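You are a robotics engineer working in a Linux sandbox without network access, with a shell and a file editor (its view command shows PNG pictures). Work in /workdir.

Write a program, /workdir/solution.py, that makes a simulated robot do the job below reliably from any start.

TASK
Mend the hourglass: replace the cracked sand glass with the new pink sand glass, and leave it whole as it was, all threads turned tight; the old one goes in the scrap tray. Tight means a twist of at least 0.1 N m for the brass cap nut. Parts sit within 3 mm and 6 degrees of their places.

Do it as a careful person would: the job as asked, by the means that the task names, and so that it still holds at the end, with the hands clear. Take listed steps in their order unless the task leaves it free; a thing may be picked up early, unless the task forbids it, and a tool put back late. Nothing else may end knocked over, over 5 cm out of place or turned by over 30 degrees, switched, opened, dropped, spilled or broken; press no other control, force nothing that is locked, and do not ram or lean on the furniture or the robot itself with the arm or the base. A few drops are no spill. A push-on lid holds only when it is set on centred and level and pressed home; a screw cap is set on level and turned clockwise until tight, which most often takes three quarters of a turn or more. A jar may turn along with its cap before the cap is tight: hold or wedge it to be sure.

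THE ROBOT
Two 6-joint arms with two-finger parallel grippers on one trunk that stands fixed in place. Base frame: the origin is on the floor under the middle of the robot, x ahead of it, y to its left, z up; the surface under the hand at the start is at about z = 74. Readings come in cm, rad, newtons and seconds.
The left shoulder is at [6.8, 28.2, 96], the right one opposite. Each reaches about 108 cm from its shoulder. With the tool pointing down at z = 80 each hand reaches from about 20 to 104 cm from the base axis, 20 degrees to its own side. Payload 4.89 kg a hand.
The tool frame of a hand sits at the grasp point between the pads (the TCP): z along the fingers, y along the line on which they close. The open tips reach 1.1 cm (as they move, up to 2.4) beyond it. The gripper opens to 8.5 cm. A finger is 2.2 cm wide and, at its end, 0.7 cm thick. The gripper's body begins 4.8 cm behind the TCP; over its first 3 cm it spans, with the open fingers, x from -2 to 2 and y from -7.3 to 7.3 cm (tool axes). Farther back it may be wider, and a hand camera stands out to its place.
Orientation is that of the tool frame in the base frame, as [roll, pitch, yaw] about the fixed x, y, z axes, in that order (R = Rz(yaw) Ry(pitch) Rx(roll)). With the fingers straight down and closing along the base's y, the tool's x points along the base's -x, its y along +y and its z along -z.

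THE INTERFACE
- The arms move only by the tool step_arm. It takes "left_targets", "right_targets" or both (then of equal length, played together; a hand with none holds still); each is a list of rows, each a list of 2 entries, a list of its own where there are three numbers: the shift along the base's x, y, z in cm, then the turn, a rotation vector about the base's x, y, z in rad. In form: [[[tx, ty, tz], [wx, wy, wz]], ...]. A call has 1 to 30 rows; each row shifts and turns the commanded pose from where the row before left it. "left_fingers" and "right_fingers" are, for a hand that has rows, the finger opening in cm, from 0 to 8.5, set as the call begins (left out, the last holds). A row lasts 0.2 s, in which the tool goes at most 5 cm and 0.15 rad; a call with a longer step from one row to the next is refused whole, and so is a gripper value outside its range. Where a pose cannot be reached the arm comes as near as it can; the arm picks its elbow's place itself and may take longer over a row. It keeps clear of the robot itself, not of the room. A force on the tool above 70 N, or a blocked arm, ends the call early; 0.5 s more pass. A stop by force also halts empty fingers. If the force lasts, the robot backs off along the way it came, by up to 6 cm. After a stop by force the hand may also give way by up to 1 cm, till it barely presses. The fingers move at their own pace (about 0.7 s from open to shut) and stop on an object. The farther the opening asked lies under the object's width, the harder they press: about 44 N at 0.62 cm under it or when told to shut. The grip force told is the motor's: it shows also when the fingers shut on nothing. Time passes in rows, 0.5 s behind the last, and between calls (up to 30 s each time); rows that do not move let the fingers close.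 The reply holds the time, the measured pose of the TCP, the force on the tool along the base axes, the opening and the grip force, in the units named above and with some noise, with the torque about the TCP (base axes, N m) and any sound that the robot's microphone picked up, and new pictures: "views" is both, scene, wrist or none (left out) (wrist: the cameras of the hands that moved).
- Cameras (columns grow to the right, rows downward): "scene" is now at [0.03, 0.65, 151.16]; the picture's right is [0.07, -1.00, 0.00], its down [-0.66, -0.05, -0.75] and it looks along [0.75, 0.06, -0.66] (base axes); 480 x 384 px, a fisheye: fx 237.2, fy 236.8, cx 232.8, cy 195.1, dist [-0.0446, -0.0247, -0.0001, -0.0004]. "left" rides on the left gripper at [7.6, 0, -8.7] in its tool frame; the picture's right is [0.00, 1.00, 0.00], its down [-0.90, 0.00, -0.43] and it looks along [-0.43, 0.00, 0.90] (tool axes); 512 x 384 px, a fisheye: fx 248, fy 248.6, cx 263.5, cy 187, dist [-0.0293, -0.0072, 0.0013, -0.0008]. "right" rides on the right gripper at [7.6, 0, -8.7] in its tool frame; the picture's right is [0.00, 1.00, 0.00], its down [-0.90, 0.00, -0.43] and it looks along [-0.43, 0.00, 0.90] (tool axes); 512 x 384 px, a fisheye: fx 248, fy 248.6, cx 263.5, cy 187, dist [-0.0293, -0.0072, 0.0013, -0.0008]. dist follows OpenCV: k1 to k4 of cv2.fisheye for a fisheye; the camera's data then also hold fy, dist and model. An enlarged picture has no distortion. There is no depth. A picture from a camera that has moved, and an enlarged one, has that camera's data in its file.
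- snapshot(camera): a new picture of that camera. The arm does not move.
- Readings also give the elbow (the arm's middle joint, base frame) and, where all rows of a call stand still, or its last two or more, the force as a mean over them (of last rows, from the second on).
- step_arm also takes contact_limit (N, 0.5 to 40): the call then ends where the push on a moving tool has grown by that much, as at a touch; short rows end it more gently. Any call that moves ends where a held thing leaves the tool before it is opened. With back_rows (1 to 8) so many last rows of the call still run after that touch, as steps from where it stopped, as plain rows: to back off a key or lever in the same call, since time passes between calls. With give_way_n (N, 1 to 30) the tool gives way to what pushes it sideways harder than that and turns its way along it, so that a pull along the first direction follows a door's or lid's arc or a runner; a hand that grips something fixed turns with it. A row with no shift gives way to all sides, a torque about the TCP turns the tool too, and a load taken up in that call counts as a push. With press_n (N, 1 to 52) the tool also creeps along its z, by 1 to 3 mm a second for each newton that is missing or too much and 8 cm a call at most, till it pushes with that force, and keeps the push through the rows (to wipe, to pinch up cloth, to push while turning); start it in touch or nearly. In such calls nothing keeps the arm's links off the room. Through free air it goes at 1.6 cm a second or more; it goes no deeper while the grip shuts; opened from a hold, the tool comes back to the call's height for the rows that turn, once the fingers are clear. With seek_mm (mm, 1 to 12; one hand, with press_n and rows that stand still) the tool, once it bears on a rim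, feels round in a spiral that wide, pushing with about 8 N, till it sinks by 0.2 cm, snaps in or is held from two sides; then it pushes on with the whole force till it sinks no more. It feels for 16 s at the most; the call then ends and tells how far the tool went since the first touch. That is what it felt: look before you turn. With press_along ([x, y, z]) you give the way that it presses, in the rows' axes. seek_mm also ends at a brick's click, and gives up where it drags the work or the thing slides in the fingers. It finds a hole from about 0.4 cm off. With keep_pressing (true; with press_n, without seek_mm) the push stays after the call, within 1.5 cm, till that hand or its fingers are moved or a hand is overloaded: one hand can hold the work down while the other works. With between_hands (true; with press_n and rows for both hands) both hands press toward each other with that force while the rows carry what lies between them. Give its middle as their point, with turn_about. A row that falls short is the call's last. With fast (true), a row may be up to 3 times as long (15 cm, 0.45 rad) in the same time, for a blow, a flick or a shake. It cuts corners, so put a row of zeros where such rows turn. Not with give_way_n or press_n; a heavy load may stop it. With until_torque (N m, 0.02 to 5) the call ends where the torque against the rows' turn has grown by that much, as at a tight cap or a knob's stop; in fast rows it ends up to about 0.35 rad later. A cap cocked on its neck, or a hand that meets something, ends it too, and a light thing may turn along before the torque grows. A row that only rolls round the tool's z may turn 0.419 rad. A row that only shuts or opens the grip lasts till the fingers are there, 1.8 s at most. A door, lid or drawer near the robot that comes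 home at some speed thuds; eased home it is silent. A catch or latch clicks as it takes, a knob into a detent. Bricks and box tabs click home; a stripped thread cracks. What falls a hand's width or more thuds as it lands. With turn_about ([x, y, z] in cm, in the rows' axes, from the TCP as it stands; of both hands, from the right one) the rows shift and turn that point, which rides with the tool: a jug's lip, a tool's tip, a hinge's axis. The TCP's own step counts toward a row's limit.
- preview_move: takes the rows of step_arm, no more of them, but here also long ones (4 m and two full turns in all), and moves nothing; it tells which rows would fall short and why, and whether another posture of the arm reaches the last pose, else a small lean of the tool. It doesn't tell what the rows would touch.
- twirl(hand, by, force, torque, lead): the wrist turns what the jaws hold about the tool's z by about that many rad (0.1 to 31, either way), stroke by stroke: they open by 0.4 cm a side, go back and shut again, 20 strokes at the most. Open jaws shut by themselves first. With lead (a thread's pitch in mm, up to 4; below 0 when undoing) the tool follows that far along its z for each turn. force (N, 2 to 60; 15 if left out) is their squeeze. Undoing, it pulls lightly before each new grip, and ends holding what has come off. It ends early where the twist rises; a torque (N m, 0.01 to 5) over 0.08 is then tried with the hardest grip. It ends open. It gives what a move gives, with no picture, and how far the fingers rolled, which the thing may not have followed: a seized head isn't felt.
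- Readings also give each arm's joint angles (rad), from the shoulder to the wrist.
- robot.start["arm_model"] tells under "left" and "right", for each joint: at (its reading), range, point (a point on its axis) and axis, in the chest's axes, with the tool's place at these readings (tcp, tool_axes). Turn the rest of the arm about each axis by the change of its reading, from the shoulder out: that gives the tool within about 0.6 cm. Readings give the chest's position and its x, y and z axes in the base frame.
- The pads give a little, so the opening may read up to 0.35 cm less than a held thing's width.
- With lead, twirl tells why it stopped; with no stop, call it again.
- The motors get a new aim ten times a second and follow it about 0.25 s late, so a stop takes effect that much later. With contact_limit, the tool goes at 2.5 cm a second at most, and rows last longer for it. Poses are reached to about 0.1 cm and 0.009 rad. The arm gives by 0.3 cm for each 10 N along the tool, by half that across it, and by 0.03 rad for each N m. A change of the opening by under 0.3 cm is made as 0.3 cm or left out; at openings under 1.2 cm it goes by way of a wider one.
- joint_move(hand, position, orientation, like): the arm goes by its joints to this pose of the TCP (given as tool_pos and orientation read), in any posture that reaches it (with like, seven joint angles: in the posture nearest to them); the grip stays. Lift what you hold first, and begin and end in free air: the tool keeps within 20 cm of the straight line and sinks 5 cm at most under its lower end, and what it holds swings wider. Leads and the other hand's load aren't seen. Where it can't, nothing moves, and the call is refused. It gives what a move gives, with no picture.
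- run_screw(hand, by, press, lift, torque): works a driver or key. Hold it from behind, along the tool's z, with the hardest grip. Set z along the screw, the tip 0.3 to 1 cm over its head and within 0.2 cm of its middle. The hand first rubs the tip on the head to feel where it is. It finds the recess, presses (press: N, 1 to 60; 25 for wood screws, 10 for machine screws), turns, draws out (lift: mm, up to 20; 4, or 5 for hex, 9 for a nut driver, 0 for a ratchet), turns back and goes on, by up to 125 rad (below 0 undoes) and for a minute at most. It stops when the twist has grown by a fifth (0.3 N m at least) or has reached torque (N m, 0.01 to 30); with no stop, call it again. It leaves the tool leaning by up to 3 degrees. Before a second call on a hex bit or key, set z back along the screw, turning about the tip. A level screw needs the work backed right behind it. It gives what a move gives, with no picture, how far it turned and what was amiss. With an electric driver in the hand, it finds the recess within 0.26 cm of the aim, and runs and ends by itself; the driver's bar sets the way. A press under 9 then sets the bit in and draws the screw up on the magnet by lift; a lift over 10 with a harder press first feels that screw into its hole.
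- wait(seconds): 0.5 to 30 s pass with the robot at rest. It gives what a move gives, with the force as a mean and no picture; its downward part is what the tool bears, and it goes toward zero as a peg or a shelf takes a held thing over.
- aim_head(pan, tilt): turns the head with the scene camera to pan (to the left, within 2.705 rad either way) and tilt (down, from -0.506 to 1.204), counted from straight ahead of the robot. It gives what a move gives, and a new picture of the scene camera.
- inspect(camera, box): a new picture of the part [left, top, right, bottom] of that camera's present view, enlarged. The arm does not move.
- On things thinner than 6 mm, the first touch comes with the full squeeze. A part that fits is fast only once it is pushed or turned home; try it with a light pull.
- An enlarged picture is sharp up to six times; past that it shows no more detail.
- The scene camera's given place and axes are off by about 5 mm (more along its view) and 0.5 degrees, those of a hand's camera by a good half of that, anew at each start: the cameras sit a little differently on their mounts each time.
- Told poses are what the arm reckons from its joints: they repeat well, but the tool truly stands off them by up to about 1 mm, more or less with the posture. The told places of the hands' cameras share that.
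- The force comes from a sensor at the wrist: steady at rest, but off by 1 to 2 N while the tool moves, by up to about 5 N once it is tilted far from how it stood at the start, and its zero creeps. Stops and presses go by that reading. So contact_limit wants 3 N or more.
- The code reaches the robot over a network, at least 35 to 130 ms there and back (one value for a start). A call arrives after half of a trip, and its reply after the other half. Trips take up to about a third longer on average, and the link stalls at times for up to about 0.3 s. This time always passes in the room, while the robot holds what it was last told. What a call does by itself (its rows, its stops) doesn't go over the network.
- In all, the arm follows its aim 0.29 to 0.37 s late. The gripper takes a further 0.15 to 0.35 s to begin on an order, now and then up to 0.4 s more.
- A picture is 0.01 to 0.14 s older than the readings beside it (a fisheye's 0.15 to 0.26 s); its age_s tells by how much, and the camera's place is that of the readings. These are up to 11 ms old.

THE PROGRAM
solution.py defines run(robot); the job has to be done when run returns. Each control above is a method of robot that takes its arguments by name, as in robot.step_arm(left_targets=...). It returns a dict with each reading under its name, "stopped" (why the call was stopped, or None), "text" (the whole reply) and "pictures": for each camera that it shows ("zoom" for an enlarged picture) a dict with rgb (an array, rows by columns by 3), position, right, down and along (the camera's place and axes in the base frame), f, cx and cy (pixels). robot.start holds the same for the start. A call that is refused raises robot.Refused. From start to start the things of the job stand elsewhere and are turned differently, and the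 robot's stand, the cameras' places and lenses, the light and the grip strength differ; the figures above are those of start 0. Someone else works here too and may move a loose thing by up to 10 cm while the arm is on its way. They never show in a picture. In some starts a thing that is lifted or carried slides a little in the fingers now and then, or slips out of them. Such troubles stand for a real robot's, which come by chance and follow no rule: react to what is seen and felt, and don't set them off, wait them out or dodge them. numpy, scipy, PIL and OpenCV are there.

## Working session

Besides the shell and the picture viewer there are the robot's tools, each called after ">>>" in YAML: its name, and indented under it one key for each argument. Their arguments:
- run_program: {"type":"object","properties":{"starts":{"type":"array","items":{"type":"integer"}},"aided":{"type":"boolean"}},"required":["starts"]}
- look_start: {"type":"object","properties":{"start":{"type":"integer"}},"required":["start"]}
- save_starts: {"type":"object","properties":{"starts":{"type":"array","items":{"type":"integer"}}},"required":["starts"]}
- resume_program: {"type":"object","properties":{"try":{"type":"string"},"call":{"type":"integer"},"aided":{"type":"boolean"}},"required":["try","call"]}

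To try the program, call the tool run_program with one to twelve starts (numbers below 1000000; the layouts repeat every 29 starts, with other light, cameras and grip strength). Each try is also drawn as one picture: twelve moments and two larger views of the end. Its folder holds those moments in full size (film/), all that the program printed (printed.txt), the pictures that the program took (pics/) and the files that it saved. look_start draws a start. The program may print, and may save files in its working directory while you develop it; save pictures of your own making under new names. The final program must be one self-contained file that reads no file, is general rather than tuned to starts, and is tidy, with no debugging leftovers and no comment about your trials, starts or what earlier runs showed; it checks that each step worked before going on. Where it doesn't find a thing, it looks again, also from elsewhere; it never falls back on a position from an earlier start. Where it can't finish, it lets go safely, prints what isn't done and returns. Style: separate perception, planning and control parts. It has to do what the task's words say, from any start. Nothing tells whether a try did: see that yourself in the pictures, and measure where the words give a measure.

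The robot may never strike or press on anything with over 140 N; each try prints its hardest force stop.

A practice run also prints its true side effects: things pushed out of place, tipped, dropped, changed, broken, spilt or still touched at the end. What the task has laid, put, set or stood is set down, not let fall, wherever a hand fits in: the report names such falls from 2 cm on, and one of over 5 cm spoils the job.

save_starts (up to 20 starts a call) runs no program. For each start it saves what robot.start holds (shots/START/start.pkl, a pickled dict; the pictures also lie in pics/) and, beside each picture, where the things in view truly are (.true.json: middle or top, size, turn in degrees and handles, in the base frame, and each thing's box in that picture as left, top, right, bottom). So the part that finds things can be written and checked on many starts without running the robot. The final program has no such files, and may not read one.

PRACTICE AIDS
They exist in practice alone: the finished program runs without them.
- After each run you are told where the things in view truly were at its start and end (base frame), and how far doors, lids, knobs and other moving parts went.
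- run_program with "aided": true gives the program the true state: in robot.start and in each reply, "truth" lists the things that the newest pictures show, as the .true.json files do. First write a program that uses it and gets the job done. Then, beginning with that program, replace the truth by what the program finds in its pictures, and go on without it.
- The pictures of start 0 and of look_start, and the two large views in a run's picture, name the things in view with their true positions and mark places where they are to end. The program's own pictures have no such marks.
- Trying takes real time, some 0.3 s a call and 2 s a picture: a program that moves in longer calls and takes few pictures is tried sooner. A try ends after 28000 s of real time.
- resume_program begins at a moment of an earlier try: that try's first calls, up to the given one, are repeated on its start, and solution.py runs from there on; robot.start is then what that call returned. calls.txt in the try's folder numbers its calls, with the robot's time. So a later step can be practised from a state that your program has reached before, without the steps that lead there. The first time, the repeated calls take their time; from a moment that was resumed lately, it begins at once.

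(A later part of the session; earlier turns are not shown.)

```bash
cd /workdir; ls; ls dev runs; cat dev/lib0.py dev/lib1.py
```

```text
dev
pics
runs
shots
solution.py
start0
tmp
dev:
e1.py
e2.py
e3.py
e4.py
e5.py
e6.py
e7.py
e8.py
lib0.py
lib1.py
mont.py
ortho.py

runs:
002_start1
004_start0
005_start0
006_start0
007_start0
008_start0
008_start1
008_start2
008_start3
009_start0
010_start4
011_start4
012_start4
import numpy as np, cv2, json, time
from scipy.spatial.transform import Rotation as Rot
np.set_printoptions(precision=3, suppress=True, linewidth=200)
import builtins
def print(*a):
    with open('log.txt','a') as f: builtins.print(*a,file=f)
DOWN=np.array([[-1.,0,0],[0,1,0],[0,0,-1]])
def Rz(a): return Rot.from_euler('z',a).as_matrix()
def Ry(a): return Rot.from_euler('y',a).as_matrix()
def Rx(a): return Rot.from_euler('x',a).as_matrix()
def ori(yaw=0,lean=0):
    return Rz(np.radians(yaw))@Ry(-np.radians(lean))@DOWN
class Bot:
    def __init__(s,robot):
        s.r=robot; s.st=dict(robot.start); s.n=0
    def up(s,rep,tag=''):
        s.n+=1
        s.st.update(rep); s.last=rep
        return rep
    def pos(s,h): return np.array(s.st[h+'_tool_pos'],float)
    def rot(s,h): return Rot.from_euler('xyz',s.st[h+'_orientation']).as_matrix()
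    def show(s,h,tag=''):
        t=s.st
        print(f"[{s.n}] {tag} t={t['time_s']} p={t[h+'_tool_pos']} tilt={np.round(s.rot(h)[:2,2]*1000)} yaw={t[h+'_orientation'][2]} F={t[h+'_contact_force']} Mz={t[h+'_moment'][2]} w={t[h+'_grip_width']} g={t[h+'_grip_force']} {'STOP '+s.last['stopped'][:70] if s.last.get('stopped') else ''}")
        extra=[l for l in s.last['text'].split('\n') if l.strip() and not l.startswith(('left_','right_','time_s','chest','head pan','left joints allow','right joints allow','stopped in'))]
        if extra: print('      ',extra)
    def move(s,h,p=None,R=None,f=None,step=3.0,turn=0.14,tag='',quiet=False,**kw):
        p=s.pos(h) if p is None else np.array(p,float)
        R=s.rot(h) if R is None else R
        d=p-s.pos(h); w=Rot.from_matrix(R@s.rot(h).T).as_rotvec()
        n=int(max(1,np.ceil(np.linalg.norm(d)/step),np.ceil(np.linalg.norm(w)/turn)))
        rows=[[(d/n).tolist(),(w/n).tolist()]]*n
        while rows:
            a={h+'_targets':rows[:30]}; rows=rows[30:]
            if f is not None: a[h+'_fingers']=f
            rep=s.up(s.r.step_arm(**a,**kw))
            if rep['stopped']: break
        if not quiet: s.show(h,tag)
        return rep
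    def grip(s,h,f,n=1,tag='grip'):
        rep=s.up(s.r.step_arm(**{h+'_targets':[[[0,0,0],[0,0,0]]]*n,h+'_fingers':f})); s.show(h,tag); return rep
    def snap(s,c):
        rep=s.up(s.r.snapshot(camera=c)); return rep['pictures'][c]
    def cam(s,h):
        R=s.rot(h); p=s.pos(h)
        c=dict(s.r.start['pictures'][h]) if h in s.r.start['pictures'] else dict(f=248.,fy=248.6,cx=263.5,cy=187.,dist=[-0.0293,-0.0072,0.0013,-0.0008],model='fisheye')
        c.update(position=p+R@[7.6,0,-8.7],right=R@[0,1,0],down=R@[-0.9026,0,-0.4305],along=R@[-0.4305,0,0.9026])
        return c
    def zoom(s,h,P,half,c=None):
        u=project(c or s.cam(h),np.array([P]))[0]
        b=[int(max(0,u[0]-half)),int(max(0,u[1]-half)),int(min(511 if h!='scene' else 479,u[0]+half)),int(min(383,u[1]+half))]
        rep=s.up(s.r.inspect(camera=h,box=b)); print(f'[{s.n}] zoom',h,b,rep['text'][:40]); return rep['pictures']['zoom']
def project(c,P):
    P=np.atleast_2d(P)-np.array(c['position'])
    x,y,z=P@np.array(c['right']),P@np.array(c['down']),P@np.array(c['along'])
    if c.get('model')=='fisheye':
        r=np.hypot(x,y); th=np.arctan2(r,z); k=c['dist']
        td=th*(1+k[0]*th**2+k[1]*th**4+k[2]*th**6+k[3]*th**8); sc=td/np.maximum(r,1e-9)
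        return np.c_[c['cx']+c['f']*x*sc,c['cy']+c['fy']*y*sc]
    return np.c_[c['cx']+c['f']*x/z,c['cy']+c['f']*y/z]
def truth(b,rep=None,cam=None,only=('frame','nut','plate','glass')):
    if cam: rep=b.up(b.r.snapshot(camera=cam))
    T=(rep or b.last).get('truth') or []
    print('     T',' | '.join(f"{t['name'].split()[-1] if 'glass'!=t['name'].split()[-1] else t['name'].split()[0]} {t.get('centre',t.get('top'))} {t.get('yaw')} {t.get('tilt')}" for t in T if t['name'].split()[-1] in only))
    return T
def get(T,name): return [np.array(t['centre']) for t in T if t['name']==name and 'centre' in t]

def roll(b,h,ang,dz=0,f=None,per=0.41,tag='roll',**kw):
    n=int(np.ceil(abs(ang)/per)); z=b.rot(h)[:,2] if kw.pop('own',False) else np.array([0,0,-1.])
    a={h+'_targets':[[[0,0,dz/n],(z*ang/n).tolist()]]*n}
    if f is not None: a[h+'_fingers']=f
    rep=b.up(b.r.step_arm(**a,**kw)); b.show(h,tag); return rep
def shift(b,h,d,n=1,f=None,tag='shift',**kw):
    a={h+'_targets':[[(np.array(d,float)/n).tolist(),[0,0,0]]]*n}
    if f is not None: a[h+'_fingers']=f
    rep=b.up(b.r.step_arm(**a,**kw)); b.show(h,tag); return rep
PARK={'left':[50,32,108],'right':[50,-32,108]}
def T_(b,cam,name,near=None):
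    T=truth(b,cam=cam); L=get(T,name)
    if not L and cam!='scene': return T_(b,'scene',name,near)
    return L[0] if near is None else min(L,key=lambda p:np.linalg.norm(p[:2]-near[:2]))
def set_q6(b,h,q,**kw):
    return roll(b,h,(b.st[h+'_joint angles'][6]-q)*(1 if h=='left' else -1),**kw)
def reach(b,h,p,R):
    w=Rot.from_matrix(R@b.rot(h).T).as_rotvec()
    return 'every row' in b.r.preview_move(**{h+'_targets':[[(np.array(p)-b.pos(h)).tolist(),w.tolist()]]})['text']
def radial(h,p):
    d=np.array(p[:2])-[6,42 if h=='left' else -42]; return np.degrees(np.arctan2(d[1],d[0])),np.r_[d/np.linalg.norm(d),0]
def tcp(c,R,beyond): return np.array(c)-R[:,2]*beyond
def touch(b,h,dz,lim=3,tag='touch'):
    shift(b,h,[0,0,-dz],n=int(min(30,np.ceil(dz/0.12))),tag=tag,contact_limit=lim); return bool(b.last['stopped'])
def views(b,h,C,zs,tag):
    for yaw in (-120,0,120):
        b.move(h,[C[0],C[1],zs],ori(yaw,0),turn=0.14,quiet=True); b.grip(h,8.5,2,tag=tag); b.zoom(h,C,110)
    b.move(h,[C[0]-6,C[1],zs+6],ori(0,0),quiet=True); b.grip(h,8.5,2,tag=tag); b.zoom(h,C,75)
def carry_hourglass(b,H,W,z0,z1,Rg):
    h='left'; k=tcp([H[0],H[1],z0+17.3],Rg,1.45)
    b.move(h,k+[0,0,3],Rg,f=3.6); b.move(h,k,Rg,step=1); b.grip(h,0); b.zoom(h,[H[0],H[1],z0+16.2],110)
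    top=max(z0,z1)+0.5-z0
    b.move(h,k+[0,0,top],step=0.3,tag='lift'); 
    b.move(h,k+[W[0]-H[0],W[1]-H[1],top],step=2,tag='carried'); truth(b,cam=h)
    touch(b,h,2,5); b.grip(h,3.6,2); b.move(h,b.pos(h)+[0,0,4])
def unscrew(b,N,top):
    h='left'; z=top+2.55
    b.move(h,[N[0],N[1],z+3],ori(0,0),f=3.2); set_q6(b,h,-2.8)
    b.move(h,[N[0],N[1],z],step=1)
    for i in range(12):
        b.grip(h,1.7); roll(b,h,-5.6,0.089)
        if i>=6:
            shift(b,h,[0,0,0.5],n=10,tag='pull',contact_limit=3)
            if not b.last['stopped']: break
        b.grip(h,3.2); roll(b,h,5.6,top+2.55+0.089*(i+1)-b.pos(h)[2])
    shift(b,h,[0,0,2],n=3); set_q6(b,h,0.3); b.zoom(h,b.pos(h)+[0,0,-2],60); truth(b)
```

```bash
cd /workdir; cat dev/e6.py; echo ------; cat dev/e8.py; cat dev/mont.py dev/ortho.py
```

```text
PARK={'left':[50,32,108],'right':[50,-32,108]}
def T_(b,cam,name,near=None):
    T=truth(b,cam=cam); L=get(T,name)
    if not L and cam!='scene': return T_(b,'scene',name,near)
    return L[0] if near is None else min(L,key=lambda p:np.linalg.norm(p[:2]-near[:2]))
def set_q6(b,h,q,**kw):
    return roll(b,h,(b.st[h+'_joint angles'][6]-q)*(1 if h=='left' else -1),**kw)
def reach(b,h,p,R):
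    w=Rot.from_matrix(R@b.rot(h).T).as_rotvec()
    return 'every row' in b.r.preview_move(**{h+'_targets':[[(np.array(p)-b.pos(h)).tolist(),w.tolist()]]})['text']
def radial(h,p):
    d=np.array(p[:2])-[6,42 if h=='left' else -42]; return np.degrees(np.arctan2(d[1],d[0])),np.r_[d/np.linalg.norm(d),0]
def tcp(c,R,beyond): return np.array(c)-R[:,2]*beyond
def touch(b,h,dz,lim=3,tag='touch'):
    shift(b,h,[0,0,-dz],n=int(min(30,np.ceil(dz/0.12))),tag=tag,contact_limit=lim); return bool(b.last['stopped'])
def views(b,h,C,zs,tag):
    for yaw in (-120,0,120):
        b.move(h,[C[0],C[1],zs],ori(yaw,0),turn=0.14,quiet=True); b.grip(h,8.5,2,tag=tag); b.zoom(h,C,110)
    b.move(h,[C[0]-6,C[1],zs+6],ori(0,0),quiet=True); b.grip(h,8.5,2,tag=tag); b.zoom(h,C,75)
def carry_hourglass(b,H,W,z0,z1,Rg):
    h='left'; k=tcp([H[0],H[1],z0+17.3],Rg,1.45)
    b.move(h,k+[0,0,3],Rg,f=3.6); b.move(h,k,Rg,step=1); b.grip(h,0); b.zoom(h,[H[0],H[1],z0+16.2],110)
    top=max(z0,z1)+0.5-z0
    b.move(h,k+[0,0,top],step=0.3,tag='lift'); 
    b.move(h,k+[W[0]-H[0],W[1]-H[1],top],step=2,tag='carried'); truth(b,cam=h)
    touch(b,h,2,5); b.grip(h,3.6,2); b.move(h,b.pos(h)+[0,0,4])
def unscrew(b,N,top):
    h='left'; z=top+2.55
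    b.move(h,[N[0],N[1],z+3],ori(0,0),f=3.2); set_q6(b,h,-2.8)
    b.move(h,[N[0],N[1],z],step=1)
    for i in range(12):
        b.grip(h,1.7); roll(b,h,-5.6,0.089)
        if i>=6:
            shift(b,h,[0,0,0.5],n=10,tag='pull',contact_limit=3)
            if not b.last['stopped']: break
        b.grip(h,3.2); roll(b,h,5.6,top+2.55+0.089*(i+1)-b.pos(h)[2])
    shift(b,h,[0,0,2],n=3); set_q6(b,h,0.3); b.zoom(h,b.pos(h)+[0,0,-2],60); truth(b)
def run(robot):
    b=Bot(robot); h='left'; b.last=robot.start
    b.up(robot.aim_head(pan=0.05,tilt=0.72)); b.move('right',PARK['right']); b.move(h,PARK[h])
    H=T_(b,'scene','hourglass frame'); b.zoom('scene',H,100,b.last['pictures']['scene'])
    b.move(h,[H[0]-10,H[1]+3,101],ori(-15,0)); b.grip(h,8.5,2); H=T_(b,h,'hourglass frame'); b.zoom(h,[H[0],H[1],91],70)
    yaw,out=radial(h,H)
    for lean in range(0,31,5):
        Rg=ori(yaw,lean)
        if reach(b,h,np.array([H[0],H[1],97])+2*out,Rg): break
    print('lean',lean)
    W=np.array([H[0]-20,np.clip(H[1],0,8)])
    carry_hourglass(b,H,W,74.7,74,Rg)
    C=np.r_[T_(b,h,'hourglass frame')[:2],90.2]
    views(b,h,C,98,'calib')
    T=truth(b); nuts=sorted(get(T,'brass cap nut'),key=lambda p:p[1]); assert len(nuts)==3
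    spots=[C[:2]+[-4+0*i,12+6*i] for i in range(3)]
    for N,S in zip(nuts,spots):
        N=T_(b,h,'brass cap nut',N)
        unscrew(b,N,90.2)
        R=b.rot(h); b.move(h,[S[0],S[1],b.pos(h)[2]]); b.move(h,[S[0],S[1],77.3],tag='above spot'); truth(b,cam=h)
        touch(b,h,1.5); b.grip(h,3.2,2); b.move(h,b.pos(h)+[0,0,5]); b.grip(h,8.5,3); b.zoom(h,[S[0],S[1],76],60); truth(b)
        b.move(h,[S[0],S[1],98]); b.move(h,C+[0,0,7],ori(0,0)); b.grip(h,8.5,2); b.zoom(h,C,110)
    # plate
    K=T_(b,h,'hourglass end plate'); k=np.array([K[0],K[1],90.2+2.6])
    b.move(h,k+[0,0,3],ori(0,0),f=3.6); b.move(h,k,step=1); b.grip(h,1.5); b.zoom(h,C,150)
    shift(b,h,[0,0,4],n=16,tag='plate up',contact_limit=6); b.zoom(h,b.pos(h)+[0,0,-2.6],150); truth(b)
    PS=C[:2]+[-1,-17]
    b.move(h,[PS[0],PS[1],b.pos(h)[2]]); b.move(h,[PS[0],PS[1],79.2],tag='above spot'); b.zoom(h,b.pos(h)+[0,0,-2.6],150);truth(b)
    touch(b,h,1.5); b.grip(h,3.6,2); b.move(h,b.pos(h)+[0,0,6]); b.grip(h,8.5,3); b.zoom(h,[PS[0],PS[1],76],110); truth(b)
    b.move(h,[PS[0],PS[1],98]); views(b,h,C,98,'open frame')
    F=T_(b,h,'cracked sand glass'); b.move(h,PARK[h],ori(0,0))
    # old glass
    h='right'; Rg=ori(60,18); g=tcp([F[0],F[1],75.8+10.1],Rg,1.1)
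    b.move(h,g+[0,0,12],Rg); b.grip(h,8.5,2); b.zoom(h,[F[0],F[1],85],110); F=T_(b,h,'cracked sand glass'); g=tcp([F[0],F[1],75.8+10.1],Rg,1.1)
    b.move(h,g+[0,0,7],Rg,f=5.9); b.move(h,g,Rg,step=0.6,contact_limit=4); b.grip(h,4.4); b.zoom(h,[F[0],F[1],83],110)
    shift(b,h,[0,0,16.5],n=20,contact_limit=6,tag='glass up'); b.zoom(h,b.pos(h)+[0,0,-5],110); truth(b)
    Y=[np.array(t['top']) for t in truth(b,cam='scene') if 'top' in t][0]+[-2,0,0]
    yaw,out=radial(h,Y); Rg=ori(yaw,18); g=tcp(Y+[0,0,10.1],Rg,1.1)
    b.move(h,[g[0]-8,g[1],b.pos(h)[2]],Rg); b.zoom(h,Y,130); b.move(h,g+[0,0,5],Rg); b.move(h,g+[0,0,0.7],Rg); truth(b,cam=h)
    touch(b,h,2); b.grip(h,7,2); b.move(h,b.pos(h)+[-2,0,8]); b.grip(h,8.5,2); b.zoom(h,Y,110); truth(b); b.move(h,PARK[h],ori(0,0))
    # new glass
    h='left'; G=T_(b,'scene','pink sand glass'); yaw,out=radial(h,G); Rg=ori(yaw,18); g=tcp([G[0],G[1],74.7+10.1],Rg,1.1)
    b.move(h,g-10*out+[0,0,8],Rg); b.grip(h,8.5,2); b.zoom(h,G,80)
    b.move(h,g+[0,0,7],Rg); b.grip(h,8.5,2); b.zoom(h,G,90); G=T_(b,h,'pink sand glass'); g=tcp([G[0],G[1],74.7+10.1],Rg,1.1)
    b.move(h,g+[0,0,7],Rg,f=6.5); b.move(h,g,Rg,step=1); b.grip(h,4.4); b.zoom(h,G,110)
    shift(b,h,[0,0,2],n=4,tag='lift'); b.zoom(h,G+[0,0,2],110); truth(b)
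    Rg=ori(-60,18); F=T_(b,'scene','hourglass frame'); g=tcp([F[0],F[1],75.8+10.1],Rg,1.1)
    b.move(h,g+[10,8,1],Rg); b.move(h,g+[10,8,16.5],Rg); b.move(h,g+[0,0,16.5],Rg); b.zoom(h,[F[0],F[1],88],110); truth(b)
    b.move(h,g+[0,0,1.2],Rg,step=0.6,contact_limit=4); b.zoom(h,[F[0],F[1],78],80); truth(b)
    touch(b,h,2); b.grip(h,5.9,2); b.move(h,b.pos(h)+[0,0,8],step=1); b.grip(h,8.5,2); b.zoom(h,[F[0],F[1],83],110); truth(b)
    b.move(h,C+[0,0,8],ori(0,0)); b.grip(h,8.5,2); b.zoom(h,C,110)
    F=T_(b,h,'hourglass frame')
    b.move(h,[PS[0],PS[1],98]); b.move(h,[PS[0],PS[1],84]); K=T_(b,h,'hourglass end plate'); k=np.array([K[0],K[1],75.9+2.6])
    b.move(h,k+[0,0,3],ori(0,0),f=3.6); b.move(h,k,ori(0,0),step=1); b.grip(h,1.5)
    b.move(h,[k[0],k[1],96],tag='plate up');b.move(h,[F[0]+8,F[1],96]); b.zoom(h,[F[0],F[1],88],150); b.move(h,[F[0],F[1],95.3],ori(0,0),tag='over'); b.zoom(h,C,150); truth(b)
    touch(b,h,3.2,4); truth(b,cam=h); b.grip(h,3.6,2); b.move(h,C+[0,0,7]); b.grip(h,8.5,3); b.zoom(h,C,110); truth(b)
------
def run(robot):
    b=Bot(robot); h='left'; b.last=robot.start
    F=np.array([67.0,7.23]); yaw=np.radians(-1.2)
    studs=[F+4.7*np.array([np.cos(yaw+a),np.sin(yaw+a)]) for a in np.radians([0,120])]
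    for k,(S,N) in enumerate(zip(studs,[[63.2,25,75],[63.2,19,75]])):
        b.move(h,[N[0],N[1],98],ori(0,0),f=3.2,quiet=True); b.move(h,[N[0],N[1],81],quiet=True); N=T_(b,h,'brass cap nut',np.array(N))
        b.move(h,[N[0],N[1],76.85],ori(0,0),step=1); b.grip(h,1.7)
        b.move(h,[N[0],N[1],95.7],quiet=True); b.move(h,[S[0],S[1],95.7],ori(0,0),quiet=True); set_q6(b,h,2.8); b.move(h,[S[0],S[1],94.4],step=0.5)
        touch(b,h,1.5); z0=b.pos(h)[2]; truth(b,cam=h,only=('nut','frame'))
        shift(b,h,[0,0,-0.08])
        for i in range(6):
            roll(b,h,5.6,-0.089,until_torque=0.06); st=b.last['stopped']
            if st: break
            b.grip(h,3.2); roll(b,h,-5.6,z0-0.089*(i+1)-b.pos(h)[2]); b.grip(h,1.7)
        truth(b,cam=h,only=('nut','frame'))
        roll(b,h,5.6,-0.089,until_torque=0.06,per=0.2); print(b.last['text'].split('\n')[-1]); print(b.last['stopped'])
        truth(b,cam=h,only=('nut','frame'))
        b.grip(h,3.2); set_q6(b,h,2.5); b.grip(h,0)
        if k==0:
            for i in range(30):
                roll(b,h,0.04,tag='creep')
                if i%10==9: truth(b,cam=h,only=('nut','frame'))
        else:
            shift(b,h,[0,0,-0.4])
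            for i in range(30):
                roll(b,h,0.04,tag='creep')
                if i%10==9: truth(b,cam=h,only=('nut','frame'))
        b.grip(h,3.2); b.move(h,b.pos(h)+[0,0,5],quiet=True); set_q6(b,h,0.3)
        F2=T_(b,h,'hourglass frame'); fy=np.radians([t['yaw'] for t in b.last['truth'] if t['name']=='hourglass frame'][0]+90)
        studs[1][:]=F2[:2]+4.7*np.array([np.cos(fy+2.094),np.sin(fy+2.094)])
import sys,numpy as np,cv2
out=sys.argv[1]; cols=int(sys.argv[2]); fs=sys.argv[3:]
ims=[]
for f in fs:
    im=cv2.imread(f); c=np.zeros((512,512,3),np.uint8)
    s=min(512/im.shape[0],512/im.shape[1],1)
    if s<1: im=cv2.resize(im,None,fx=s,fy=s,interpolation=cv2.INTER_AREA)
    c[:im.shape[0],:im.shape[1]]=im; cv2.putText(c,f.split('/')[-1][:-4],(4,16),0,0.5,(0,255,255),1); ims.append(c)
while len(ims)%cols: ims.append(ims[0]*0)
cv2.imwrite(out,np.vstack([np.hstack(ims[i:i+cols]) for i in range(0,len(ims),cols)]))
import sys,json,numpy as np,cv2
exec(open('/workdir/dev/lib0.py').read().replace('def print(','def _p('))
def load(f):
    c=json.load(open(f+'.json')); c['rgb']=cv2.imread(f+'.png'); return c
def side(c,C,r,z0,z1,s=60):
    v=np.array(C[:2])-np.array(c['position'][:2]); v/=np.linalg.norm(v); u=np.array([v[1],-v[0],0])
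    a,z=np.meshgrid(np.arange(-r,r,1/s),np.arange(z1,z0,-1/s))
    P=np.array([C[0],C[1],0])+a[...,None]*u+z[...,None]*[0,0,1]
    uv=project(c,P.reshape(-1,3)).reshape(*a.shape,2).astype('f4')
    im=cv2.remap(c['rgb'],uv[...,0],uv[...,1],cv2.INTER_CUBIC)
    im=np.clip(im*1.4,0,255).astype('u1')
    for k in range(int(np.ceil(z0)),int(z1)+1):
        y=int((z1-k)*s); cv2.line(im,(0,y),(im.shape[1],y),(0,255,0),1); cv2.putText(im,str(k),(0,y-2),0,.45,(0,255,255))
    for k in range(-int(r),int(r)+1):
        x=int((k+r)*s); cv2.line(im,(x,0),(x,im.shape[0]),(0,200,0),1)
    return im
if __name__=='__main__':
    P='runs/005_start0/pics/'
    a=side(load(P+'016_zoom'),[88.6,19.1],3.5,73.5,94,50)
    b=side(load(P+'011_zoom'),[82.17,6.3],7,73.5,94,50)
    c=side(load(P+'011_zoom'),[79.95,10.45],2,73.5,94,50)
    cv2.imwrite('tmp/a.png',np.hstack([a,b,c]))
```

```bash
cd /workdir; ls runs/010_start4 runs/010_start4/pics | head -150; cat runs/010_start4/calls.txt | tail -5; ls shots/0 shots/0/pics; cat shots/0/pics/*scene.true.json | head -80
```

```text
runs/010_start4:
calls.txt
film
film.png
log.txt
pics
printed.txt
solution.py

runs/010_start4/pics:
000_left.json
000_left.png
000_right.json
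000_right.png
000_scene.json
000_scene.png
001_scene.json
001_scene.png
004_scene.json
004_scene.png
005_zoom.json
005_zoom.png
008_left.json
008_left.png
009_zoom.json
009_zoom.png
016_zoom.json
016_zoom.png
020_left.json
020_left.png
025_left.json
025_left.png
029_zoom.json
029_zoom.png
033_zoom.json
033_zoom.png
037_zoom.json
037_zoom.png
041_zoom.json
041_zoom.png
042_left.json
042_left.png
086_zoom.json
086_zoom.png
090_left.json
090_left.png
096_zoom.json
096_zoom.png
100_zoom.json
100_zoom.png
101_left.json
101_left.png
142_zoom.json
142_zoom.png
145_left.json
145_left.png
151_zoom.json
151_zoom.png
155_zoom.json
155_zoom.png
156_left.json
156_left.png
195_zoom.json
195_zoom.png
198_left.json
198_left.png
203_zoom.json
203_zoom.png
208_zoom.json
208_zoom.png
209_left.json
209_left.png
213_zoom.json
213_zoom.png
215_zoom.json
215_zoom.png
218_zoom.json
218_zoom.png
224_zoom.json
224_zoom.png
228_zoom.json
228_zoom.png
231_zoom.json
231_zoom.png
235_zoom.json
235_zoom.png
238_zoom.json
238_zoom.png
239_left.json
239_left.png
243_zoom.json
243_zoom.png
244_right.json
244_right.png
249_zoom.json
249_zoom.png
251_zoom.json
251_zoom.png
252_scene.json
252_scene.png
254_zoom.json
254_zoom.png
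257_right.json
257_right.png
262_zoom.json
262_zoom.png
264_scene.json
264_scene.png
267_zoom.json
267_zoom.png
270_zoom.json
270_zoom.png
271_left.json
271_left.png
275_zoom.json
275_zoom.png
277_zoom.json
277_zoom.png
278_scene.json
278_scene.png
282_zoom.json
282_zoom.png
284_zoom.json
284_zoom.png
289_zoom.json
289_zoom.png
293_zoom.json
293_zoom.png
294_left.json
294_left.png
297_left.json
297_left.png
303_zoom.json
303_zoom.png
305_zoom.json
305_zoom.png
307_left.json
307_left.png
312_zoom.json
312_zoom.png
267 475.4 s snapshot
268 476.9 s step_arm
269 478.1 s step_arm
270 480.1 s step_arm
271 480.2 s inspect
shots/0:
pics
start.pkl

shots/0/pics:
000_left.json
000_left.png
000_left.true.json
000_right.json
000_right.png
000_right.true.json
000_scene.json
000_scene.png
000_scene.true.json
{"time_s": 0.0, "things": [{"name": "hourglass frame", "centre": [82.2, 6.3, 83.2], "size": [12.0, 12.0, 17.0], "yaw": -92.0, "tilt": 0, "foot_top_z": [74.7, 91.7], "box": [221, 178, 246, 207]}, {"name": "pink sand glass", "centre": [88.6, 19.1, 81.2], "size": [4.9, 4.9, 13.1], "yaw": -92.0, "tilt": 0, "foot_top_z": [74.7, 87.8], "box": [203, 164, 214, 189]}, {"name": "hourglass end plate", "centre": [82.1, 6.3, 90.7], "size": [11.8, 12.0, 3.5], "yaw": -92.0, "tilt": 0, "foot_top_z": [89.0, 92.5], "box": [220, 162, 247, 181]}, {"name": "brass cap nut", "centre": [79.9, 10.5, 91.9], "size": [2.1, 2.1, 2.0], "yaw": -92.0, "tilt": 0, "foot_top_z": [90.9, 92.9]}, {"name": "brass cap nut", "centre": [79.7, 2.4, 91.9], "size": [2.1, 2.1, 2.0], "yaw": -92.0, "tilt": 0, "foot_top_z": [90.9, 92.9]}, {"name": "cracked sand glass", "centre": [82.2, 6.3, 83.0], "size": [4.9, 4.9, 13.1], "yaw": -92.0, "tilt": 0, "foot_top_z": [76.5, 89.6], "box": [228, 181, 239, 197]}, {"name": "scrap tray", "top":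 [84.4, -13.8, 75.1], "size": [11.2, 17.2], "yaw": -92.0}]}
```

View /workdir/start0/pics/000_scene.png

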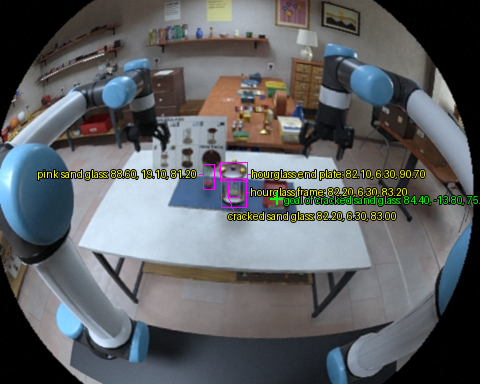

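```bash
cd /workdir; P=runs/010_start4/pics; python3 dev/mont.py tmp/m1.png 3 $P/005_zoom.png $P/009_zoom.png $P/016_zoom.png $P/029_zoom.png $P/033_zoom.png $P/041_zoom.png;  python3 dev/mont.py tmp/m2.png 3 $P/086_zoom.png $P/096_zoom.png $P/100_zoom.png $P/208_zoom.png $P/213_zoom.png $P/215_zoom.png; python3 dev/mont.py tmp/m3.png 3 $P/224_zoom.png $P/231_zoom.png $P/238_zoom.png $P/243_zoom.png $P/249_zoom.png $P/251_zoom.png; python3 dev/mont.py tmp/m4.png 3 $P/254_zoom.png $P/262_zoom.png $P/267_zoom.png $P/270_zoom.png $P/277_zoom.png $P/282_zoom.png;python3 dev/mont.py tmp/m5.png 3 $P/284_zoom.png $P/289_zoom.png $P/293_zoom.png $P/303_zoom.png $P/305_zoom.png $P/312_zoom.png
```

```text
(no output)
```

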